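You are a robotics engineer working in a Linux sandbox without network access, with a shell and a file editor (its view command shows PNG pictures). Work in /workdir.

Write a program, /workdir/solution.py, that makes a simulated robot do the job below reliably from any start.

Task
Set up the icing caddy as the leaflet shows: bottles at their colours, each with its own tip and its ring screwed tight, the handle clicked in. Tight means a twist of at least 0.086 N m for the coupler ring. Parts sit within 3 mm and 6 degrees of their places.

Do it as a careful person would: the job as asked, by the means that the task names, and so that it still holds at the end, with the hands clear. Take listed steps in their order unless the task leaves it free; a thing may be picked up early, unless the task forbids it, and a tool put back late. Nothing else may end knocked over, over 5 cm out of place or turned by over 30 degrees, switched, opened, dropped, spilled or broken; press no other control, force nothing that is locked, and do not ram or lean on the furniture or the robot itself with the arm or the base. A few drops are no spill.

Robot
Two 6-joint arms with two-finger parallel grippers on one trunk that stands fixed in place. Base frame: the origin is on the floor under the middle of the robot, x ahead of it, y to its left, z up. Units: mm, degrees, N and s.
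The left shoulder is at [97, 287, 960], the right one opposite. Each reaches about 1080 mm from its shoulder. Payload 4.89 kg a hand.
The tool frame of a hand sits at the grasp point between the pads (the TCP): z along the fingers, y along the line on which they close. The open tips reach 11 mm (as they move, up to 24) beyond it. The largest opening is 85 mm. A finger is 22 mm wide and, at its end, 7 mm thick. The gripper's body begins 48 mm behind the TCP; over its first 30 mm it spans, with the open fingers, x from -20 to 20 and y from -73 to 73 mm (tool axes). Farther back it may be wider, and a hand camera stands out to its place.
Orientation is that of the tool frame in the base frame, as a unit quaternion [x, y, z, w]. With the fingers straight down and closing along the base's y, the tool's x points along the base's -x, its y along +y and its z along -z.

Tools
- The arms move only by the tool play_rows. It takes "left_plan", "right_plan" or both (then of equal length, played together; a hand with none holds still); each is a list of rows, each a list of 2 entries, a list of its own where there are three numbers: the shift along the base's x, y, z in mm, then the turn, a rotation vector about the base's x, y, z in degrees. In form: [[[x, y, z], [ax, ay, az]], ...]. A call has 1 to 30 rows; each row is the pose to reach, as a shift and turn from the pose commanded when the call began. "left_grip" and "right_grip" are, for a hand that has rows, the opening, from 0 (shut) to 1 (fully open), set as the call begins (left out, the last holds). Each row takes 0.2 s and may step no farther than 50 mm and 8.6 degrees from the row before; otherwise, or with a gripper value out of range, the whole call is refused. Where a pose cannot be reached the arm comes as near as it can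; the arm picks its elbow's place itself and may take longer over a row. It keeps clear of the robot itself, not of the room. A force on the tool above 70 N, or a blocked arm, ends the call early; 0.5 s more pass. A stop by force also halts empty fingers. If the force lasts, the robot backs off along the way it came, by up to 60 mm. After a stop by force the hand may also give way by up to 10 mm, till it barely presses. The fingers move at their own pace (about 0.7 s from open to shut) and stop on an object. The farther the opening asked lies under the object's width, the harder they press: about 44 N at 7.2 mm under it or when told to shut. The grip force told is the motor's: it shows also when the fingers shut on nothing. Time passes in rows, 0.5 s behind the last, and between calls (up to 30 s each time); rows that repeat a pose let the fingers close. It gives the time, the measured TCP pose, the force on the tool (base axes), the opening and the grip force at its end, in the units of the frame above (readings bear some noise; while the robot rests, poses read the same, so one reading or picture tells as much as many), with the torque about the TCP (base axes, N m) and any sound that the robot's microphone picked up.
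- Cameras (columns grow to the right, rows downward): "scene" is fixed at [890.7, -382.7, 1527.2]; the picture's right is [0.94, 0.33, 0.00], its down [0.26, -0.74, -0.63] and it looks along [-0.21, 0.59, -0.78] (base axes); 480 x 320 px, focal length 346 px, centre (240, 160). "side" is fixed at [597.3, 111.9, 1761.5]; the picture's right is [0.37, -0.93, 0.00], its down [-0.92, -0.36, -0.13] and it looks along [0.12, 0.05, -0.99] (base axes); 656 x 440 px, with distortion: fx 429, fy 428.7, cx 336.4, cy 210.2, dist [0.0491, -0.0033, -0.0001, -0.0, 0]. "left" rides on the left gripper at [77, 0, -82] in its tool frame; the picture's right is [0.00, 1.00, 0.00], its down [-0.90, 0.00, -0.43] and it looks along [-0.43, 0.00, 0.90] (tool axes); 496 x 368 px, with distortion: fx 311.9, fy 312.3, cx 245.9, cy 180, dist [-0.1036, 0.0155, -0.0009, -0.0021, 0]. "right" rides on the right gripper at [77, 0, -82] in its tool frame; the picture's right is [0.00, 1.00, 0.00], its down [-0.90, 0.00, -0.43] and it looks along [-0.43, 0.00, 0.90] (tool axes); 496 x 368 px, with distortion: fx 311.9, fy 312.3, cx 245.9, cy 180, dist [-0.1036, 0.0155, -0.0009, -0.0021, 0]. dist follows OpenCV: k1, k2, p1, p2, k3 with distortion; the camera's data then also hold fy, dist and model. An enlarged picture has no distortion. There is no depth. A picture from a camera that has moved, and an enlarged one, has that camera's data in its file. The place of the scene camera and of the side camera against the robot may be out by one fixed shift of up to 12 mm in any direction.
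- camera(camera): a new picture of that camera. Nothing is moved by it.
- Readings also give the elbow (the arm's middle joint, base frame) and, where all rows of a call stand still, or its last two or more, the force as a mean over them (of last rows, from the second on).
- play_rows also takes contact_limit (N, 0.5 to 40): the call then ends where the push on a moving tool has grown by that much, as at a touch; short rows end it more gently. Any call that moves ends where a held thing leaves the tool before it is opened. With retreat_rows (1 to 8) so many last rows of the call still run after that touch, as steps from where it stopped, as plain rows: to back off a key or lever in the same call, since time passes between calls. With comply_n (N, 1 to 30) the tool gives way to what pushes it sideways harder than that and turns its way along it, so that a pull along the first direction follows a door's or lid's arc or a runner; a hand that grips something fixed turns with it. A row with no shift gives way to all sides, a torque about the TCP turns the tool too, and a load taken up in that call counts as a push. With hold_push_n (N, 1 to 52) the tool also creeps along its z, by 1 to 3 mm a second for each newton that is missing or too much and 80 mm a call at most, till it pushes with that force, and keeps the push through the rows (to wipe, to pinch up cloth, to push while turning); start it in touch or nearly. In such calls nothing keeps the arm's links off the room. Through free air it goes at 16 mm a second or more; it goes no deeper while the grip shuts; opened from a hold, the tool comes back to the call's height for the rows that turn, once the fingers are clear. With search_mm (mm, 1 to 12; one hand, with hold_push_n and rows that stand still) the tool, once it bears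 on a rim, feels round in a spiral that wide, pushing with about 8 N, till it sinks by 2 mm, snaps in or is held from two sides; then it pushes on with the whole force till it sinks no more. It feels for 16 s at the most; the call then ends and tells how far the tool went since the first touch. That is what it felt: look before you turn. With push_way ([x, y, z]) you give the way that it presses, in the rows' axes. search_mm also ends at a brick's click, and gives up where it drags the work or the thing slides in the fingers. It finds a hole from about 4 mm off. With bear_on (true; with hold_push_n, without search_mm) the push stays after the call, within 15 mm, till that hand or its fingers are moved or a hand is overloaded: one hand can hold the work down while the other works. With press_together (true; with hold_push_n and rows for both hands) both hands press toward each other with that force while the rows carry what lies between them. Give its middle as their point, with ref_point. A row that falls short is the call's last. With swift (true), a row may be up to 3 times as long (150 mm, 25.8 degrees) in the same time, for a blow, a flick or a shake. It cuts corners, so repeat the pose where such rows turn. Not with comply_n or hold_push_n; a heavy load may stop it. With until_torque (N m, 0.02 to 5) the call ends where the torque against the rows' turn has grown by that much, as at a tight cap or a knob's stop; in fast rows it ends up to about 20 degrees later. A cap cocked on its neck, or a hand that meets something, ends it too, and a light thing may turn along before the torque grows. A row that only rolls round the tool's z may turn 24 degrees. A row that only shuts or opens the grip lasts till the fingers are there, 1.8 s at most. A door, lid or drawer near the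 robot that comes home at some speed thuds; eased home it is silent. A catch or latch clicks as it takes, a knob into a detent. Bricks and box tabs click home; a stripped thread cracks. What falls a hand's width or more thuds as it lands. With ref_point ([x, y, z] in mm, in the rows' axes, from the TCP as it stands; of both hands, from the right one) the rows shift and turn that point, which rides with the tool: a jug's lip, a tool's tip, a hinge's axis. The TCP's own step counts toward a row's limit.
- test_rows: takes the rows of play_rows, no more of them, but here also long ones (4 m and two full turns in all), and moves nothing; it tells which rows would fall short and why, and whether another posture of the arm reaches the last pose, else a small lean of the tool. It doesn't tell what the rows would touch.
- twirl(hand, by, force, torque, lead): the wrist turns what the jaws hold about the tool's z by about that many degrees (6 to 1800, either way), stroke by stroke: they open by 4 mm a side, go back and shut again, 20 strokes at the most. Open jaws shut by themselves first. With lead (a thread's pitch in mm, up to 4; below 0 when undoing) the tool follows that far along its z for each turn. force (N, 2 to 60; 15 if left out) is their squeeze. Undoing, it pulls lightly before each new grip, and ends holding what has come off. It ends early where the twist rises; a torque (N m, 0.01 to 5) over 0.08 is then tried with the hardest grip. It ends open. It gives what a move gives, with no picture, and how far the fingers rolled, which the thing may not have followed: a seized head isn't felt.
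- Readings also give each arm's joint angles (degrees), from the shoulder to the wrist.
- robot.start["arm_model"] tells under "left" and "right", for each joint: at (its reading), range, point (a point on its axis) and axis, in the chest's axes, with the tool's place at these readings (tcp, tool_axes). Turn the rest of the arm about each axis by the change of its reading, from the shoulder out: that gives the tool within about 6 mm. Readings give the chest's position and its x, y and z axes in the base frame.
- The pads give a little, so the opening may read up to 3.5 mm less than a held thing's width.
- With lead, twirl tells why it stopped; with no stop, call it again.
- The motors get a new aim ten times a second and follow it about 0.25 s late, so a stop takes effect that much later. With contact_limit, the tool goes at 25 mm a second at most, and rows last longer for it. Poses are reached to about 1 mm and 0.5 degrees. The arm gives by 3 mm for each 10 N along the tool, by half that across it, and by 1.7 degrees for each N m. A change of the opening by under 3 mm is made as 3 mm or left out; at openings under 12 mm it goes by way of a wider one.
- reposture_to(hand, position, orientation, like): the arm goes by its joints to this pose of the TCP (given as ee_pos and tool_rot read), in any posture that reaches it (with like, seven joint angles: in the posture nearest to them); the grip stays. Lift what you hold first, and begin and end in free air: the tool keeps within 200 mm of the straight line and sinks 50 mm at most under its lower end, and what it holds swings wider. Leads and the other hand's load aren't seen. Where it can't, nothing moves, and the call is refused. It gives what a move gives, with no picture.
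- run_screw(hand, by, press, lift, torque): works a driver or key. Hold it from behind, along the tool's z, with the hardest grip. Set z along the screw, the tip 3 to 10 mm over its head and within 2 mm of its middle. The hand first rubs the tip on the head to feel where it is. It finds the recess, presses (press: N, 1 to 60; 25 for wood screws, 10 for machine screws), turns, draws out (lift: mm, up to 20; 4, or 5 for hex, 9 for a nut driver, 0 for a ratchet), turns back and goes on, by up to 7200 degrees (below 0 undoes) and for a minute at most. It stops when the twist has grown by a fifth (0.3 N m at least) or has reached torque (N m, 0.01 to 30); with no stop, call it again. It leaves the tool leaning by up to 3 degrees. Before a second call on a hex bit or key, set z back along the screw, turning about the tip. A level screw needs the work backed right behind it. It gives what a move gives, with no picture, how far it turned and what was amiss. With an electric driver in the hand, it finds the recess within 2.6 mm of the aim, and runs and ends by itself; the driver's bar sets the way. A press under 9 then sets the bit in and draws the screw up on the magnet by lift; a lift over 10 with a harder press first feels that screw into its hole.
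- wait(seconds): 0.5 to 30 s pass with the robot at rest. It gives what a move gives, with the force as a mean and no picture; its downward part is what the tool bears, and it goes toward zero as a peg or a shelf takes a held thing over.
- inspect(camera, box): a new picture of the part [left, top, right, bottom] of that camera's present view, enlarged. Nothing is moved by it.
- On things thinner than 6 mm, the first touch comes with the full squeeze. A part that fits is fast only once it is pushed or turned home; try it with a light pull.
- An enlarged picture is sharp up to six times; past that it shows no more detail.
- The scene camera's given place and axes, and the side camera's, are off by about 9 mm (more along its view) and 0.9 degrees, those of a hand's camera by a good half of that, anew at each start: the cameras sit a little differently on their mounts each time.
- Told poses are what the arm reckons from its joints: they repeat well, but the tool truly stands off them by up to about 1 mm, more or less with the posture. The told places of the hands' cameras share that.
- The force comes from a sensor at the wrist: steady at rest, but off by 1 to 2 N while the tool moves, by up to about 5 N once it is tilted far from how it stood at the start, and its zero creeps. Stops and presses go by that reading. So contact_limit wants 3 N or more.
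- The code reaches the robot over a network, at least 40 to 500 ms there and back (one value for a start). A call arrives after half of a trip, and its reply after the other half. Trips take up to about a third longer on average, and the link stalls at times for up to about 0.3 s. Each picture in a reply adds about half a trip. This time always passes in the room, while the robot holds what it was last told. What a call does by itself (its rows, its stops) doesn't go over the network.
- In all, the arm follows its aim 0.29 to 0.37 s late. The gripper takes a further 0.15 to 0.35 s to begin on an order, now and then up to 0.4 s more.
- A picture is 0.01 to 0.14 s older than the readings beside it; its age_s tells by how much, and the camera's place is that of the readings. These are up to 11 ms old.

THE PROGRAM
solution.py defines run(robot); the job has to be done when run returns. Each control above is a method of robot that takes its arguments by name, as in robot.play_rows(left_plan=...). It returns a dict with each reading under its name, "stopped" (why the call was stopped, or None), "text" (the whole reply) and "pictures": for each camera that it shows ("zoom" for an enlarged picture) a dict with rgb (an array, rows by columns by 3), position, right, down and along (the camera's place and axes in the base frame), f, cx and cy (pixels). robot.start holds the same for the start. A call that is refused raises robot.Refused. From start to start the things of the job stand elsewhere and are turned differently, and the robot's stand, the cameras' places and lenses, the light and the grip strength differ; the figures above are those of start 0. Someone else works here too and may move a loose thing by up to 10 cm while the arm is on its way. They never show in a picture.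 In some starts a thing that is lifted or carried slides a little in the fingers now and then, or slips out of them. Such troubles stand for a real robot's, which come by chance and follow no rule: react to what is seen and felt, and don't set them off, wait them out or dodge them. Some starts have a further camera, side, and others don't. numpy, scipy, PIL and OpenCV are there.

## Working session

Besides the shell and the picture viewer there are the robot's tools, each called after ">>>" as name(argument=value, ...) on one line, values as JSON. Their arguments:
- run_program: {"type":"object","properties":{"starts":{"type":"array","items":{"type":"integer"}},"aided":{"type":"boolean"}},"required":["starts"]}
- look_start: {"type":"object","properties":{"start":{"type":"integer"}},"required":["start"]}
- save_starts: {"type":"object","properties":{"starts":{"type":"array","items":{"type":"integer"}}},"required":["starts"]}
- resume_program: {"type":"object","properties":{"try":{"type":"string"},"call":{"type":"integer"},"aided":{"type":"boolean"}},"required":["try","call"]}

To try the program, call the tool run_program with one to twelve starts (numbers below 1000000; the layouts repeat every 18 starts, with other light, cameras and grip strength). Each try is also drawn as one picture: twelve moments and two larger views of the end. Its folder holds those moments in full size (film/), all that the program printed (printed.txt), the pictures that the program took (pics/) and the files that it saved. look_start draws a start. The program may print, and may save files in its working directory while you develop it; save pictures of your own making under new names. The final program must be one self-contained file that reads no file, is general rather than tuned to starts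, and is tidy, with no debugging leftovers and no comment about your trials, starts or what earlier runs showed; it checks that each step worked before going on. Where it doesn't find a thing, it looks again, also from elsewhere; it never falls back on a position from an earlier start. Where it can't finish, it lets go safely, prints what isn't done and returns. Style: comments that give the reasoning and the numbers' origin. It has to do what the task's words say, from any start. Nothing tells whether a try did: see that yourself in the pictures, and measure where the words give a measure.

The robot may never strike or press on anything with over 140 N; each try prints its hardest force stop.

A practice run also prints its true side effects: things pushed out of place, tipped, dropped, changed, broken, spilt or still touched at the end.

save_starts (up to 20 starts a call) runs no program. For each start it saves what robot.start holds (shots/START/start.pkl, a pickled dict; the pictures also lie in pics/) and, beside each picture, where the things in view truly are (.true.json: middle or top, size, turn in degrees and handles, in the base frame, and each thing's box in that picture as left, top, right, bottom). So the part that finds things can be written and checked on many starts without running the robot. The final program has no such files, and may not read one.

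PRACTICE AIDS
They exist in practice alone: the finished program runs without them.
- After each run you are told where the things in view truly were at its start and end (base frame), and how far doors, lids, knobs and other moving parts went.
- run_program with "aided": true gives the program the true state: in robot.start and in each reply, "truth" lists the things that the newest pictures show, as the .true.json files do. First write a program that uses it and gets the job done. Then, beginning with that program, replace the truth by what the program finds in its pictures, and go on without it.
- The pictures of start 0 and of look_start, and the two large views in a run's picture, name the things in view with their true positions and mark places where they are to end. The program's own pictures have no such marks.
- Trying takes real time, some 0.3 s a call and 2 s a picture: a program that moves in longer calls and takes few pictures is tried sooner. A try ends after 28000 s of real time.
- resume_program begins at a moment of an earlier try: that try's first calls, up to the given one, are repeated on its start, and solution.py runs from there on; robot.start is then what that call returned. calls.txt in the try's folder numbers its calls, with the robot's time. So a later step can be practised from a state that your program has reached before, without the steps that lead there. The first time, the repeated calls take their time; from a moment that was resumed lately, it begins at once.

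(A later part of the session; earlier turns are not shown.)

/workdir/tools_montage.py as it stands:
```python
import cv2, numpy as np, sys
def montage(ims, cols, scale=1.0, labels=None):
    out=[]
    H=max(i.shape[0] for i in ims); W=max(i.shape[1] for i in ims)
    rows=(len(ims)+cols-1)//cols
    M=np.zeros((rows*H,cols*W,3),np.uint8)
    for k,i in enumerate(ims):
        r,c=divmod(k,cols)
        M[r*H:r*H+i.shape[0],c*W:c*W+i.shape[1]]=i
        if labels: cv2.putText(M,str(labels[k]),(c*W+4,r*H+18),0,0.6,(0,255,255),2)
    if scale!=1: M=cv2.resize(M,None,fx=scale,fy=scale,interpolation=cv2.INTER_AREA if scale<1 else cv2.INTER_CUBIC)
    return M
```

```bash
cd /workdir && cat src/p7_job.py; cat src/z_dev.py
```

```text
# ---------------------------------------------------------------------------------------------
# The job
# ---------------------------------------------------------------------------------------------

# How each shape goes in: from how high (mm), with what touch (N), and how high it may stay (mm).
# A ring near its thread may have caught it, and would take the bottle along if it were lifted again.
ENTRIES = {BOTTLE: (33, 8, 6), RING: (46, 4, 10), HANDLE: (26, 6, 8),
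           **{shape: (15, 4, 3) for shape in TIPS.values()}}
TIGHT = 0.16  # N m: about twice what the task asks, and half of what turns the loose caddy
MOST_SETBACKS, MOST_DETOURS = 24, 16


def tip_of(bottle):
    return TIP_OF[bottle.split()[0]] + " tip"


class Job:
    def __init__(self, robot):
        self.left, self.right = Arm(robot, "left"), Arm(robot, "right")
        self.bench = Bench(self.left, self.right)
        self.tight = set()  # the rings that are screwed down
        self.detours = 0
        self.transfer = None  # the pick and place that is under way

    # Taking and putting

    def take(self, transfer):
        arm, bench, grasp, name = transfer.arm, self.bench, transfer.grasp, transfer.thing.name
        bench.travel(arm, shift(0, 0, HOVER) @ transfer.tool, grasp.opening)
        thing = bench.refit(arm, name)
        tool = thing.pose @ inverse(transfer.thing.pose) @ transfer.tool
        self.come_down(arm, tool, name)
        self.close_on(arm, thing, grasp.width)
        # Closing centres and squares the thing between the pads.
        short = (inverse(arm.pose) @ tool)[:3, 3] * (1, 0, 1)
        arm.load, self.transfer = thing.at(shift(short) @ inverse(grasp.pose)), transfer
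        transfer.origin = arm.held.pose
        del bench.things[name]
        arm.go([shift(0, 0, HOVER) @ arm.pose], step=12)
        self.check_hold(arm)

    def come_down(self, arm, tool, name):
        arm.go([shift(0, 0, HOVER - 10) @ tool], within=0.8)
        if not arm.feel(tool, 5):
            arm.go([tool], within=0.6)
        elif arm.pose[2, 3] < tool[2, 3] + 2.5:
            arm.go([shift(0, 0, 1.5) @ arm.pose])  # off the bench again
        else:
            raise Setback(f"the fingers met something on their way to the {name}")

    def close_on(self, arm, thing, width):
        """5 mm under the width gives some 25 N; the handle, pushed by friction alone, gets all."""
        arm.grip(0 if thing.shape is HANDLE else width - 5.5)
        if not -4 < arm.opening - width < 2.5 or arm.squeeze < 5:
            raise Setback(f"the fingers didn't close on the {thing.name}")

    def check_hold(self, arm):
        if arm.squeeze < 5 or arm.opening < 5:
            raise Setback(f"the {arm.load.name} slipped out of the fingers")

    def measure_load(self, arm):
        """Looks how the load lies in the fingers now.

        Between flat pads a thing can only slide along them and swing about their line, and the
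        handle can roll. A single picture tells little along its line of sight, so for the small
        parts each further freedom is believed only if it makes the outline fit clearly better.
        """
        self.check_hold(arm)
        held, (x, y, z) = arm.held, arm.pose[:3, :3].T
        views, down = [arm.picture(held, margin=15)], unit(y * y[2] - Z)
        sags = np.arange(-12, 18.1)
        sag = sags[np.argmax(matches(held, views, (), sags[:, None] * down, slack=0.6) - 0.003 * abs(sags))]
        sagged = held.at(shift(sag * down) @ held.pose)
        if held.shape is HANDLE:
            swung = fit(sagged, views, [(False, x), (False, z), (True, y)])
            along, grip = swung.pose[:3, 0], carry(swung.pose, GRIP_Z * Z)
            options = [(0, swung.at(turn(along, roll, grip) @ swung.pose)) for roll in np.arange(-4, 4.1, 0.25)]
        else:
            sagged = fit(sagged, views, [(False, down)], reach=1.5)
            across = np.cross(y, unit(held.middle - views[0].pose[:3, 3]))
            options = [(0, held), (0.04, sagged), (0.14, fit(sagged, views, [(False, across), (True, y)]))]
        _, held = max(options, key=lambda option: match(option[1], views) - option[0])
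        arm.load = held.at(inverse(arm.pose) @ held.pose)

    def aim(self, arm, goal, base):
        """The goal and the load's pose in the hand, both brought up to date from just above it."""
        bench = self.bench
        bench.travel(arm, shift(0, 0, HOVER) @ goal @ inverse(arm.load.pose))
        self.measure_load(arm)
        if base is None:
            return goal
        before = bench.things[base].pose
        if base == "caddy" or base != "rest" and bench.in_sight(arm, "caddy"):
            bench.refit(arm, "caddy", SWIVEL + RISE)
        if base != "caddy":
            bench.refit(arm, base)
        if arm.load.shape is RING:  # once the ring is on, a missing tip can't be added
            bench.refit(arm, tip_of(base))
        return bench.things[base].pose @ inverse(before) @ goal

    def lower(self, arm, goal, entry, newtons):
        """Lowers the load, finely aimed from `entry` mm up, till it bears; returns how high it stayed."""
        tool = goal @ inverse(arm.load.pose)
        arm.go([shift(0, 0, HOVER - 10) @ tool], step=20)
        self.transfer.weight = arm.force[2]
        if not arm.feel(shift(0, 0, entry) @ tool, 8):
            arm.go([shift(0, 0, entry) @ tool], within=0.4)
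            arm.feel(shift(0, 0, -6) @ tool, newtons, step=1.5)
        self.check_hold(arm)
        return arm.pose[2, 3] - tool[2, 3]

    def insert(self, arm, goal, base, entry, newtons, slack):
        """Lowers the load into its place. After each miss it looks again, then also tries aside."""
        aside = 3.5 if arm.load.shape is HANDLE else 1.5
        for offset in aside * np.array([0 * X, 0 * X, X, -X, Y, -Y]):
            goal = self.aim(arm, goal, base)
            if self.lower(arm, shift(offset) @ goal, entry, newtons) < slack:
                return goal
            self.measure_load(arm)  # a load that has sagged on the way down bears early, too
            if arm.held.pose[2, 3] - goal[2, 3] < slack:
                return goal
            arm.go([shift(0, 0, 20) @ arm.pose], step=8)
        raise Setback(f"the {arm.load.name} didn't go into its place")

    def release(self, arm, pose):
        thing, arm.load = arm.load.at(pose), None
        self.bench.things[thing.name] = thing
        arm.grip(release_opening(self.transfer.grasp))
        arm.go([shift(0, 0, HOVER) @ arm.pose], step=12)

    def set_down(self, arm, goal):
        if arm.load.shape is HANDLE:
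            goal = self.insert(arm, goal, "rest", 36, 6, 5)
        else:
            self.lower(arm, self.aim(arm, goal, None), 20, 4)
        self.release(arm, goal)

    def seat(self, arm, goal):
        name, shape = arm.load.name, arm.load.shape
        goal = self.insert(arm, goal, SEATS[name][0], *ENTRIES[shape])
        if shape is HANDLE:
            self.click_in(arm)
        self.bench.fitted.add(name)
        self.release(arm, goal)
        if self.bench.in_sight(arm, "caddy"):
            self.bench.refit(arm, "caddy")
        self.bench.refit(arm, name)

    def click_in(self, arm):
        """Pushes the handle home, tries it with a light pull and leaves it without strain."""
        unloaded = self.transfer.weight
        for _ in range(2):
            for _ in range(20):  # the arm gives by 0.3 to 0.6 mm a newton, so a step adds 4 to 8 N
                if arm.nudge(shift(0, 0, -2.5)) or "heard" in arm.text or arm.force[2] - unloaded > 55:
                    break
            depth = arm.pose[2, 3]
            # 4 N lift a loose handle, but not the caddy with its bottles (10 N).
            while arm.force[2] - unloaded > -4 and arm.pose[2, 3] < depth + 8:
                arm.nudge(shift(0, 0, np.clip(0.25 * (arm.force[2] - unloaded + 5), 0.8, 5)))
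            if arm.force[2] - unloaded <= -4:
                arm.nudge(shift(0, 0, -2))
                return
        raise Setback("the handle didn't click in")

    # Screwing a ring on

    def screw(self, name):
        """Turns the ring down its thread, stroke by stroke, until it is tight."""
        arm, bench, bottle = self.left, self.bench, SEATS[name][0]
        before = bench.things[name]
        tool = bench.mid_stroke(arm, before, [name, bottle, tip_of(bottle)])
        bench.travel(arm, shift(0, 0, HOVER) @ tool, STROKE_OPENING)
        bench.refit(arm, "caddy", SWIVEL + RISE)
        ring = bench.refit(arm, name)
        tool, axis = shift(ring.middle - before.middle) @ tool, ring.pose[:3, 3]
        self.come_down(arm, tool, name)
        for stroke in range(11):  # the thread is two turns long, which is eight strokes
            arm.go(self.arc(arm, tool, axis, STROKE / 2, 5.5), within=0.6)
            self.close_on(arm, ring, 33.8)
            idle, start = arm.torque[2], arm.pose
            # The stop takes 0.35 s to act, so the rows get short before the ring can be home.
            stopped = arm.play(self.arc(arm, tool, axis, -STROKE / 2, 5 if stroke < 7 else 2, THREAD_PITCH),
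                               until_torque=0.06)
            tight = stopped and self.tighten(arm, axis, idle)
            sunk = shift(0, 0, THREAD_PITCH * rotation_vector(arm.pose @ inverse(start))[2] / 360)
            tool, bench.things[name] = sunk @ tool, ring.at(sunk @ bench.things[name].pose)
            _log('  stroke', stroke, rotation_vector(arm.pose @ inverse(start))[2].round(1), 'F', arm.force, 'T', idle, arm.torque[2], 'g', arm.squeeze)
            arm.grip(STROKE_OPENING)
            if tight:
                break
        arm.go(self.arc(arm, tool, axis, 0, 5.5))
        arm.go([shift(0, 0, HOVER) @ arm.pose], step=12)
        home = bench.refit(arm, bottle).pose @ shift(0, 0, RING_HOME)
        bench.things[name] = ring.at(shift(0, 0, bench.things[name].pose[2, 3] - home[2, 3]) @ home)
        high = bench.refit(arm, name, RISE).pose[2, 3] - home[2, 3]
        _log('  ring high', round(high, 1))
        if not tight or high > 3:
            raise Setback(f"the {name} didn't screw down")
        self.tight.add(name)

    def arc(self, arm, tool, axis, to, step, lead=0.0):
        """Poses round the upright axis, from the arm's present turn against `tool` to another."""
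        now = rotation_vector(arm.pose @ inverse(tool))[2]
        return [shift(0, 0, lead * (angle - now) / 360) @ turn(Z, angle, axis) @ tool
                for angle in np.linspace(now, to, int(abs(to - now) / step) + 2)[1:]]

    def tighten(self, arm, axis, idle):
        """Goes on degree by degree till the standing twist is enough, then eases off."""
        for _ in range(15):
            _log('     twist', round(arm.torque[2] - idle, 3), 'at', round(heading(arm.pose[:3, 0]), 1), arm.force)
            if arm.torque[2] - idle >= TIGHT:
                break
            arm.nudge(turn(Z, -1.5, axis))
        twist = arm.torque[2] - idle
        for _ in range(4):
            arm.nudge(turn(Z, 1, axis))
            _log('     back', round(arm.torque[2] - idle, 3), 'at', round(heading(arm.pose[:3, 0]), 1))
        return twist > 0.7 * TIGHT

    # Choosing how

    def ways_in(self, thing, goal):
        """The way straight into the part's place, if any. A hand that leans far sees little of that."""
        transfers = self.bench.plans(self.left, thing, [goal])
        for transfer in transfers:
            transfer.cost += 60 * (angle_between((transfer.goal @ transfer.grasp.pose)[:3, 2], -Z) > 51)
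        return transfers

    def stances_for(self, thing):
        """The poses in which a detour may leave the part."""
        stances = headings(np.eye(4), 30, 90 if thing.shape is BOTTLE else 1)
        if thing.tilt > 30:
            stances += headings(LYING[thing.shape], 45)
        if thing.tilt > 30 and thing.shape in TIPS.values():
            # Set on its rim at 20 degrees, half of what topples it, a tip rights itself.
            stances += headings(resting(thing.shape, turn(Y, 20)), 45)
        return stances

    def detours_for(self, thing, goal):
        """First legs to a free spot, each at the cost of the whole way from there to the goal.

        A part that can't be turned into any stance is moved as it is, and left to settle.
        """
        bench = self.bench
        spots = bench.free_spots(3, 0 * X, 0.05) + bench.free_spots(1, thing.middle, 0.4)
        for stances in self.stances_for(thing), headings(resting(thing.shape, thing.pose), 90):
            stops = [shift(spot) @ stance for spot in spots for stance in stances]
            transfers = bench.plans(self.left, thing, stops) + bench.plans(self.right, thing, stops)
            if transfers:
                break
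        for transfer in transfers:
            onward = self.ways_in(thing.at(transfer.goal), goal)
            # With no way in yet, its top should face the robot, where the hand can lean over it.
            transfer.cost += onward[0].cost if onward else 200 + angle_between(transfer.goal[:3, 2], -X) / 5
            transfer.cost += (10 + 5 * (transfer.arm is self.right)
                              + np.linalg.norm(transfer.goal[:3, 3] - thing.middle) / 100)
        return transfers

    def bring(self, names):
        """Brings one of the parts to its place, or nearer to it."""
        bench = self.bench
        goals = {name: bench.seat_of(name) for name in names if name in bench.things}
        if not goals:
            raise Setback(f"the {names[0]} isn't in sight")
        direct = []
        for name, goal in goals.items():
            direct += self.ways_in(bench.things[name], goal)
            if direct and direct[-1].cost < 25:
                break
        options = list(direct)
        if min([transfer.cost for transfer in direct], default=np.inf) > 35 and self.detours < MOST_DETOURS:
            for name, goal in goals.items():
                options += self.detours_for(bench.things[name], goal) if name != "handle" else []
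        if not options:
            raise Setback(f"no hand can get at the {name}")
        transfer = min(options, key=lambda transfer: transfer.cost)
        if not transfer.arm.eye.calibrated:
            bench.park(self.left)
            bench.calibrate(bench.wide_views(transfer.arm, [
                shift(x, -100, 1060) @ looking(yaw, 0) for x, yaw in ((650, 0), (720, 25), (790, 10), (700, 50), (640, 35))]))
        self.take(transfer)
        if transfer in direct:
            self.seat(transfer.arm, transfer.goal)
        else:
            self.detours += 1
            self.set_down(transfer.arm, transfer.goal)
            bench.survey()

    def left_to_do(self, names):
        return [name for name in names
                if name not in self.bench.fitted or name in RING_NAMES and name not in self.tight]

    def work(self):
        """Always goes on with the leaflet's first step that isn't complete."""
        self.bench.survey()
        while names := next(filter(None, map(self.left_to_do, STEPS)), None):
            placed = [name for name in names if name in self.bench.fitted]
            if placed:
                self.screw(placed[0])
            else:
                self.bring(names)

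    def let_go(self, arm):
        """What the hand still holds goes back to where it was taken from; then the hand rises."""
        with contextlib.suppress(Setback, arm.robot.Refused):
            if arm.load:
                self.check_hold(arm)
                self.set_down(arm, self.transfer.origin)
        with contextlib.suppress(Setback, arm.robot.Refused):
            if arm.load:  # with no way back, it is lowered onto whatever is under it
                self.check_hold(arm)
                arm.feel(shift(0, 0, self.bench.level - arm.pose[2, 3]) @ arm.pose, 5)
        arm.load = None
        if arm.squeeze > 3 or arm.opening < 10:
            arm.grip(arm.opening + 10)
        with contextlib.suppress(Setback, arm.robot.Refused):
            self.bench.rise(arm)


def run(robot):
    job = Job(robot)
    for _ in range(MOST_SETBACKS):
        try:
            job.work()
            break
        except (Setback, robot.Refused) as setback:
            print(f"Setback: {setback}.")
            job.let_go(job.left)
            job.let_go(job.right)
    for arm in (job.left, job.right):
        with contextlib.suppress(Setback, robot.Refused):
            job.bench.park(arm)
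    left_over = job.left_to_do(SEATS)
    print("Not done: " + ", ".join(left_over) + "." if left_over else "The caddy is set up.")


# ======================================= DEV ONLY =======================================
import time as _time, pickle as _pickle
np.set_printoptions(precision=1, suppress=True, linewidth=200)
_S = dict(n=0, t=0.0, views=[], truth=None, calls=0)
def _pose(p):
    return f"{p[:3,3]} tilt {angle_between(p[:3,2],Z):.1f} hd {heading(p[:3,0]):.1f}"
_print = print
class _Stuck(Exception): pass
_LOG = open('log.txt', 'w')
def print(*a):
    _S['same'] = _S.get('same', 0) + 1 if a == _S.get('said') and 'forced' not in a[0] else 0; _S['said'] = a
    if _S['same'] >= 2: _print(*a, 'STUCK'); _log('STUCK', *a); raise _Stuck
    _print(f"[{_S['t']:.0f}]", *a); _print(f"[{_S['t']:.0f}] >>>", *a, file=_LOG, flush=True)
def _log(*a): _print(f"[{_S['t']:.0f}]", *a, file=_LOG, flush=True)
def _draw(view, things, others, tag):
    if view.eye.grey is None: return
    im = np.clip(view.rgb / view.eye.grey * 95, 0, 255).astype(np.uint8)[:, :, ::-1].copy()
    for t in things:
        p, n = seen_edges(t, view, [o for o in others if o.name != t.name])
        for u in view.project(p): cv2.circle(im, tuple((u * 8).astype(int)), 6, (0, 0, 255), -1, cv2.LINE_AA, 3)
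    _S['n'] += 1
    cv2.putText(im, f"{_S['n']} t{_S['t']:.0f} {tag}", (3, 14), 0, 0.5, (0, 255, 255), 1)
    cv2.imwrite(f"d{_S['n']:03d}.jpg", im)
def _wrap(owner, name, before=None, after=None):
    old = owner[name] if isinstance(owner, dict) else getattr(owner, name)
    def new(*a, **k):
        if before: before(*a, **k)
        r = old(*a, **k)
        if after: after(r, *a, **k)
        return r
    if isinstance(owner, dict): owner[name] = new
    else: setattr(owner, name, new)
def _read(r, arm, reply):
    _S['t'] = reply['time_s']
    extra = [l[:150] for l in reply['text'].split('\n') if l and not l.startswith(('time_s', 'left_', 'right_', 'chest', 'left joints allow', 'right joints allow', 'stopped in row', 'stops so far'))]
    st = reply['stopped']
    if (st or extra) and reply['time_s'] > 0:
        _log('   ', arm.side[0], arm.pose[:3, 3], 'F', arm.force, 'Tz', arm.torque[2], 'w', arm.opening, 'g', arm.squeeze, '|', 'touch' if st and 'as much as was asked' in st else (st or '')[:110], extra or '')
_wrap(Arm, 'read', after=_read)
def _pic(v, arm, *a, **k):
    _S['last'] = v
    if len(_S['views']) < 400: _S['views'].append(dict(t=_S['t'], side=arm.side, pic={k: x for k, x in v.picture.items()}, tool=v.tool, opening=v.opening, load=None if arm.load is None else (arm.load.name, arm.load.pose), truth=_S['truth'], things={n: t.pose for n, t in _S['job'].bench.things.items()}))
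_wrap(Arm, 'picture', after=_pic)
_wrap(Job, '__init__', after=lambda r, job, robot: _S.update(job=job))
def _surveyed(r, b):
    _log('survey', b.surveys, 'level', round(b.level, 1), 'wall', round(b.wall), 'mount', (b.left.eye.mount - NOMINAL_MOUNT)[:3, 3], 'cpu', round(_time.process_time()))
    _log('     ', '; '.join(f"{n} {t.middle.round()}" + (f" tilt {t.tilt:.0f}" if t.tilt > 5 and n != 'leaflet' else '') for n, t in b.things.items() if n not in b.fitted))
_wrap(Bench, 'survey', after=_surveyed)
_wrap(globals(), 'find', after=lambda r, kind, *a, **k: _S.setdefault('finds', []).append(f"{kind.name}:" + '/'.join(f'{s:.2f}' for s, _ in r[:3])))
_wrap(Bench, 'find_parts', after=lambda r, *a: _log('     ', ' '.join(_S.pop('finds', []))))
def _agree(r, kind, thing, views, others, skip=()):
    if len(skip) == 2 and views:
        _log('  close', kind.name, thing.middle, 'tilt', round(thing.tilt), f'edges {match(thing, views, others):.2f} colour {r:.2f}')
        for v in views[:1 if 'ring' in kind.name else 2]: _draw(v, [thing], others, 'close ' + kind.name)
_wrap(globals(), 'colour_agreement', after=_agree)
_old_refit = Bench.refit
def _refit(b, arm, name, *a, **k):
    old = b.things[name]
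    try:
        return _old_refit(b, arm, name, *a, **k)
    finally:
        new = b.things.get(name, old); o = b.hiding(arm, name)
        _log('  refit', name, 'd', new.middle - old.middle, 'turn', rotation_vector(new.pose @ inverse(old.pose)), f"m {match(new, [_S['last']], o):.2f}", f"#{_S['n']+1}")
        _draw(_S['last'], [new], o, 'refit ' + name)
Bench.refit = _refit
def _truth_of(thing):
    if not _S['truth']: return None
    key = {'handle': 'caddy handle', 'caddy': 'icing caddy'}.get(thing.name) or ('ring' if 'ring' in thing.name else thing.name.replace(' ', ' icing '))
    c = [t for t in _S['truth'] if key in t['name']]
    return min(c, key=lambda t: np.linalg.norm(t['centre'] - thing.middle)) if c else None
_old_ml = Job.measure_load
def _ml(job, arm):
    expected = arm.load
    _old_ml(job, arm)
    r, new = arm.load, arm.held; t = _truth_of(new)
    tr = '' if t is None else f"TRUE d {carry(inverse(arm.pose), t['centre']) - r.middle} tilt {t['tilt']} (believed {new.tilt:.0f})"
    _log('  in hand', r.name, 'd', r.middle - expected.middle, 'turn', rotation_vector(r.pose @ inverse(expected.pose)), f"m {match(expected.at(arm.pose @ expected.pose), [_S['last']]):.2f}->{match(new, [_S['last']]):.2f}", 'w', arm.opening, 'g', arm.squeeze, f"#{_S['n']+1}", tr)
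    _draw(_S['last'], [new], [], 'load ' + r.name)
Job.measure_load = _ml
_wrap(Bench, 'check_fitted', before=lambda b, name, views: _S.setdefault('finds', []).append(f"<{name} {match(b.things[name], views, b.others(name)):.2f}>"), after=lambda r, b, name, views: name in b.fitted or _log('UNFITTED', name))
class _Robot:
    def __init__(s, r): s.r = r; s.start = r.start; s.Refused = r.Refused
    def __getattr__(s, n):
        def call(**k):
            o = getattr(s.r, n)(**k)
            if o.get('truth') and o.get('pictures'): _S['truth'] = o['truth']
            return o
        return call
_wrap(Job, 'take', before=lambda job, t: _log('TAKE', t.thing.name, t.arm.side, f'cost {t.cost:.1f} open {t.grasp.opening} lean {angle_between(t.tool[:3,2],-Z):.0f} yaw {wrap(heading(t.tool[:3,0])-180):.0f} -> lean {angle_between((t.goal@t.grasp.pose)[:3,2],-Z):.0f} yaw {wrap(heading((t.goal@t.grasp.pose)[:3,0])-180):.0f}', t.goal[:3, 3]))
_wrap(Job, 'lower', after=lambda r, job, arm, *a: _log(f'  lowered {r:.1f}'))
_wrap(Job, 'screw', before=lambda job, name: _log('SCREW', name))
_DROP = {}#DROP
def _drop(r, job, t):
    name, arm = t.thing.name, t.arm
    rng = _S.setdefault('rng', np.random.default_rng(int(job.left.lens['rgb'].sum()) % 99991))
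    if name in _S.setdefault('dropped', set()) or rng.random() >= _DROP.get(name.split()[-1], 0): return
    _S['dropped'].add(name)
    route = job.bench.route(arm, shift(0, 0, HOVER) @ t.goal @ inverse(arm.load.pose), arm.opening)
    way = np.cumsum([np.linalg.norm((b - a)[:3, 3]) for a, b in zip([arm.pose, *route], route)])
    if 'late' in _DROP and t.goal[2, 3] > job.bench.level + 5:
        back = rng.uniform(-50, _DROP['late'])
        k = min(int(np.searchsorted(way, way[-1] - back)), len(route) - 1)
        if back < 0: route = route + [shift(0, 0, back * (0.5 if 'bottle' in name else 1) * (0.3 if 'ring' in name else 1)) @ route[-1]] * 2; k = len(route) - 1
    else: k = min(int(np.searchsorted(way, rng.uniform(0, _DROP.get('way', 200)))), len(route) - 1)
    if k: arm.go(route[:k])
    arm.load = None
    _log('FORCED DROP', name, arm.pose[:3, 3])
    arm.play(route[k:k + 1], arm.opening + 12); arm.grip(arm.opening + 3)
    raise Setback('forced drop')
_wrap(Job, 'take', after=_drop)
def _tumbled(r, kind, point, views, others):
    if not r: _log('  tumble', kind.name, point, 'nothing'); return
    s, t = apart(r)[0]; tr = _truth_of(t)
    _log('  tumble', kind.name, 'seed', point.round(), '->', t.middle, f'tilt {t.tilt:.0f} score {s:.2f}', f"#{_S['n']+1}", tr and f"TRUE {tr['centre']} {tr['tilt']}")
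    for v in views[:2]: _draw(v, [t], others, 'tumble ' + kind.name)
_wrap(globals(), 'tumble', after=_tumbled)
_wrap(Bench, 'check_seat', after=lambda r, b, name, views: name in b.fitted and _log('ADOPTED', name))
def _lost(r, b):
    for n in SEATS:
        if n not in b.things:
            _S['lost'] = _S.get('lost', 0) + 1
            key = 'caddy handle' if n == 'handle' else 'ring' if 'ring' in n else n.replace(' ', ' icing ')
            _log('LOST', n, [(t['centre'], t['tilt']) for t in _S['truth'] or [] if key in t['name']])
_wrap(Bench, 'survey', after=_lost)
_old_run = run
def run(robot):
    try:
        _old_run(_Robot(robot))
    except _Stuck:
        pass
    finally:
        j = _S['job']
        _log('end cpu', round(_time.process_time()))
        for v in _S['views']: v['pic']['rgb'] = cv2.imencode('.png', v['pic']['rgb'])[1]
        _pickle.dump(dict(views=_S['views'], eyes={a.side: (a.eye.mount, a.eye.grey) for a in (j.left, j.right)}, level=j.bench.level), open('dev.pkl', 'wb'))
```

```bash
cd /workdir && cat t_wide.py; cat ed.py; cat dev.py | head -80; ls runs | tail -20; nproc; free -g
```

```text
# runs the survey's finders on the first 9 wide views of aided runs, with perfect close looks replaced by truth proximity
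from dev import *
import collections
R=collections.defaultdict(list)
for run in sys.argv[1:]:
    V,job=loadrun(run); b=job.bench; W=V[:9]; T=W[0].truth
    TT={}
    for v in W:
        for x in v.truth or []: TT[x['name']+str(np.round(np.array(x['centre'])/10))]=x
    def err(t):
        key={'handle':'caddy handle','caddy':'icing caddy','rest':'handle rest','rack':'nozzle stand'}.get(t.name) or ('ring' if 'ring' in t.name else t.name.replace(' ',' icing '))
        return min([np.linalg.norm((x['centre']-t.middle)[:2]) for x in TT.values() if key in x['name']],default=-1)
    level=b.level; b.things={}
    ov=Overview(W,*SEARCH_AREA); cad=b.find_caddy(ov); b.things['caddy']=cad; R['caddy'].append((match(cad,W),0,err(cad)))
    for n in list(FURNISHINGS[1:])+BOTTLE_NAMES+RING_NAMES:
        f=find(kinds(n)[0],W,ov,level,b.others(),b.unoccupied(ov)); b.things[n]=f[0][1]
        wrong=[s for s,t in f[1:] if err(t)>12 or n=='leaflet']
        R[n.split()[-1]].append((f[0][0],max(wrong,default=0),err(f[0][1])))
    b.find_handle(W); R['handle'].append((match(b.things['handle'],W,b.others('handle')),0,err(b.things['handle'])))
    b.ground=np.vstack([carry(t.pose,t.shape.bounds)[:,:2] for t in b.others('leaflet')]); b.wall=b.things['rest'].middle[1]+95
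    b.clutter=Clutter(ov.without(b.others()),level)
    for n in TIP_NAMES:
        o=b.others(); w=ov.without(o)
        allowed=(b.unoccupied(w)&(b.beyond_ground(w)<200)&(b.clutter.inside<-12)&(w.cells[...,1]<b.wall))
        f=apart(find(kinds(n)[0],W,w,level,o,allowed,4)); E=[err(t) for s,t in f]; k=int(np.argmin(E))
        R[n].append((f[k][0],k,E[k])); b.things[n]=f[k][1]
for k,v in R.items():
    v=np.array(v); print(k,'score',v[:,0].min().round(2),np.median(v[:,0]).round(2),'wrong/rank max',v[:,1].max().round(2),'err max',v[:,2].max().round(1))
def sub(path, old, new, count=1):
    path='/workdir/src/'+path; s=open(path).read()
    assert old in s, (path, old[:60])
    open(path,'w').write(s.replace(old,new,count))
def between(path, start, end, new):
    path='/workdir/src/'+path; s=open(path).read()
    i=s.index(start); j=s.index(end,i) if end else len(s)
    open(path,'w').write(s[:i]+new+s[j:])
import glob,pickle,sys,time
exec(''.join(open(f).read() for f in sorted(glob.glob('/workdir/src/p*.py'))))
from tools_montage import montage
np.set_printoptions(precision=2,suppress=True,linewidth=220)
def mkview(d,eye):
    c=d['cam']; Rc=np.c_[c['right'],c['down'],c['along']]; u,_,vt=np.linalg.svd(Rc)
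    tool=frame(u@vt@NOMINAL_MOUNT[:3,:3].T,d['p'])
    v=View(c,tool,d['w'],eye); v.tag=d['tag']; return v
def loadset(s):
    D,T=pickle.load(open(f'/workdir/data/{s}.pkl','rb')); eye=Eye()
    V=[mkview(d,eye) for d in D]
    eye.grey=np.median(np.vstack([v.rgb[20:200,60:-60].reshape(-1,3) for v in V if v.tag=='survey']),0)
    return V,T,eye
def draw(view,things,scale=1,others=()):
    im=np.clip(view.rgb/view.eye.grey*95,0,255).astype(np.uint8)[:,:,::-1]
    im=cv2.resize(im,None,fx=scale,fy=scale,interpolation=cv2.INTER_CUBIC).copy()
    for t in things:
        p,n=seen_edges(t,view,[o for o in list(things)+list(others) if o is not t])
        for u in view.project(p): cv2.circle(im,tuple(((u+.5)*scale*8-4).astype(int)),6,(0,0,255),-1,cv2.LINE_AA,3)
    m=cv2.resize(view.mask(),None,fx=scale,fy=scale,interpolation=cv2.INTER_NEAREST).astype(np.uint8)
    cv2.drawContours(im,cv2.findContours(m,cv2.RETR_LIST,cv2.CHAIN_APPROX_NONE)[0],-1,(0,255,0),1)
    return im
def calibrated(s):
    import os
    V,T,eye=loadset(s); S=[v for v in V if v.tag=='survey']; A=[v for v in V if v.tag in('survey','calib','calibz')]
    calibrate_on_fingers(S); c=np.array(T['icing caddy']['centre'])
    cad=calibrate_on_thing(Thing('caddy',CADDY,shift(c-[0,0,20])@turn(Z,90)),A,S)
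    return V,T,eye,cad
def truth_thing(name,t,off=np.zeros(3)):
    c=np.array(t['centre'])+off; R=turn(Z,t['yaw'])
    if 'tip' in name: sh=TIPS[name.split()[0]]
    elif 'ring' in name: sh=RING
    elif 'icing bottle' in name: sh=BOTTLE
    elif name=='nozzle stand': sh=RACK
    elif name=='handle rest': sh=REST; R=turn(Z,t['yaw']+90)
    elif name=='caddy handle': sh=HANDLE
    elif name=='icing caddy': sh=CADDY; R=turn(Z,t['yaw']+180)
    else: return None
    if sh in (RING,BOTTLE,HANDLE): c=c+[0,0,.5]
    return Thing(name,sh,shift(c)@R@shift(-sh.box.centre))
def quick(s):
    V,T,eye=loadset(s); m,cp=pickle.load(open('/workdir/data/mounts.pkl','rb'))[s]; eye.mount=m; eye.calibrated=True
    off=cp[:3,3]+[0,0,20]-T['icing caddy']['centre']
    return V,T,eye,Thing('caddy',CADDY,cp),off
ALL=list(range(18,36))+[36,41,43]
TN={'caddy':'icing caddy','rack':'nozzle stand','rest':'handle rest','ring':'coupler ring','handle':'caddy handle'}
def truths(T,name):
    n=TN.get(name) or name.replace(' ',' icing ')
    return [t for k,t in T.items() if k.startswith(n)]
SHAPE_OF=lambda n: HANDLE if n=='handle' else kinds(n)[0].shape
class FakeRobot:
    def __init__(s,k=0): s.start=pickle.load(open(f'/workdir/shots/{k%18}/start.pkl','rb'))
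class NoClutter:
    name='clutter'
    def distance(s,p,e=None): return np.full(p.shape[:-1],99.)
def loadrun(run):
    run=sorted(glob.glob(f'/workdir/runs/{run}*'))[-1]; d=pickle.load(open(run+'/dev.pkl','rb')); eyes={}
    for side,(m,g) in d['eyes'].items():
        e=eyes[side]=Eye(); e.mount,e.grey,e.calibrated=m,g,True
    V=[]
    for v in d['views']:
        v['pic']['rgb']=cv2.imdecode(v['pic']['rgb'],1); w=View(v['pic'],v['tool'],v['opening'],eyes[v['side']])
        w.t=v['t']; w.side_ok=v['side']=='left'; w.things={n:Thing(n,SHAPE_OF(n),p) for n,p in v['things'].items()}; w.truth=v.get('truth')
        w.load=v['load'] and Thing(v['load'][0],SHAPE_OF(v['load'][0]),v['load'][1]); V.append(w)
    job=Job(FakeRobot(int(run.split('start')[1]))); job.left.eye,job.right.eye=eyes['left'],eyes['right']
    b=job.bench; b.level=d['level']; b.things=dict(V[-1].things); b.clutter=NoClutter()
    b.wall=b.things['rest'].middle[1]+95 if 'rest' in b.things else 600
    return V,job
def close_cases(pat='*'):
    for f in sorted(glob.glob(f'/workdir/data/close_{pat}.pkl')):
        L,eyes,level=pickle.load(open(f,'rb'))
        for t,name,vs in L:
            V=[]
            for v in vs:
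                e=Eye(); e.mount,e.grey=eyes[v['side']]; e.calibrated=True
                pic=dict(v['pic'],rgb=cv2.imdecode(v['pic']['rgb'],1)); V.append(View(pic,v['tool'],v['opening'],e))
            things={n:Thing(n,SHAPE_OF(n),p) for n,p in vs[0]['things'].items()}; seed=things.pop(name)
            key='ring' if 'ring' in name else name.replace(' ',' icing ')
            tr=[x for x in vs[-1]['truth'] if key in x['name'] and np.linalg.norm(x['centre']-seed.middle)<25]
            yield f.split('close_')[1][:-4]+f'@{t}',name,seed,V,things,level,(tr[0] if tr else None)
021_start59
021_start60
022_start61
022_start62
022_start63
022_start64
022_start65
022_start66
023_start72
023_start74
023_start75
023_start76
023_start85
023_start89
024_start103
024_start77
024_start78
024_start79
024_start80
024_start81
2
               total        used        free      shared  buff/cache   available
Mem:               3           0           3           0           0           3
Swap:              0           0           0
```

```bash
cd /workdir && cp -r src src_ctx6 && time python t_wide.py 022_start61 022_start62 022_start63 022_start64 022_start65 022_start66 024_start103 024_start77 024_start78 024_start79 024_start80 024_start81 2>&1 | tail -20
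```

```text
caddy score 0.62 0.64 wrong/rank max 0.0 err max 1.2
leaflet score 0.55 0.73 wrong/rank max 0.38 err max 5.5
rest score 0.55 0.64 wrong/rank max 0.52 err max 0.9
rack score 0.52 0.61 wrong/rank max 0.39 err max 1.8
bottle score 0.4 0.45 wrong/rank max 0.2 err max 1.8
ring score 0.46 0.56 wrong/rank max 0.11 err max 1.7
handle score 0.42 0.47 wrong/rank max 0.0 err max 1.3
black tip score 0.3 0.49 wrong/rank max 0.0 err max 1.2
gold tip score 0.41 0.48 wrong/rank max 0.0 err max 1.7
silver tip score 0.19 0.31 wrong/rank max 0.0 err max 2.1
real	7m0.876s
user	6m36.288s
sys	0m0.824s
```

```bash
cd /workdir && for f in src/p*.py; do awk -v f=$f 'length>110{print f":"NR": "length}' $f; done | tr '\n' ' '; echo; cat src/p*.py | awk 'length>100' | wc -l; python -m pyflakes --version; python -m pycodestyle --version; python -m flake8 --version; python --version
```

```text
src/p2_view.py:159: 114 src/p3_find.py:23: 113 src/p3_find.py:47: 114 src/p3_find.py:97: 115 src/p3_find.py:110: 116 src/p3_find.py:117: 120 src/p3_find.py:127: 112 src/p3_find.py:160: 115 src/p3_find.py:202: 134 src/p3_find.py:225: 113 src/p3_find.py:231: 113 src/p4_arm.py:92: 113 src/p5_plan.py:88: 111 src/p5_plan.py:97: 116 src/p5_plan.py:105: 111 src/p5_plan.py:131: 118 src/p5_plan.py:172: 111 src/p5_plan.py:201: 115 src/p5_plan.py:230: 115 src/p5_plan.py:245: 116 src/p5_plan.py:260: 111 src/p6_bench.py:7: 111 src/p6_bench.py:81: 114 src/p6_bench.py:159: 111 src/p6_bench.py:165: 119 src/p6_bench.py:188: 116 src/p6_bench.py:201: 120 src/p6_bench.py:204: 111 src/p6_bench.py:210: 117 src/p6_bench.py:221: 116 src/p6_bench.py:223: 112 src/p6_bench.py:226: 137 src/p6_bench.py:239: 116 src/p6_bench.py:278: 122 src/p7_job.py:77: 112 src/p7_job.py:187: 152 src/p7_job.py:210: 115 src/p7_job.py:280: 126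 
127
Python 3.13.15
python3.13: No module named pyflakes
python3.13: No module named pycodestyle
python3.13: No module named flake8
```

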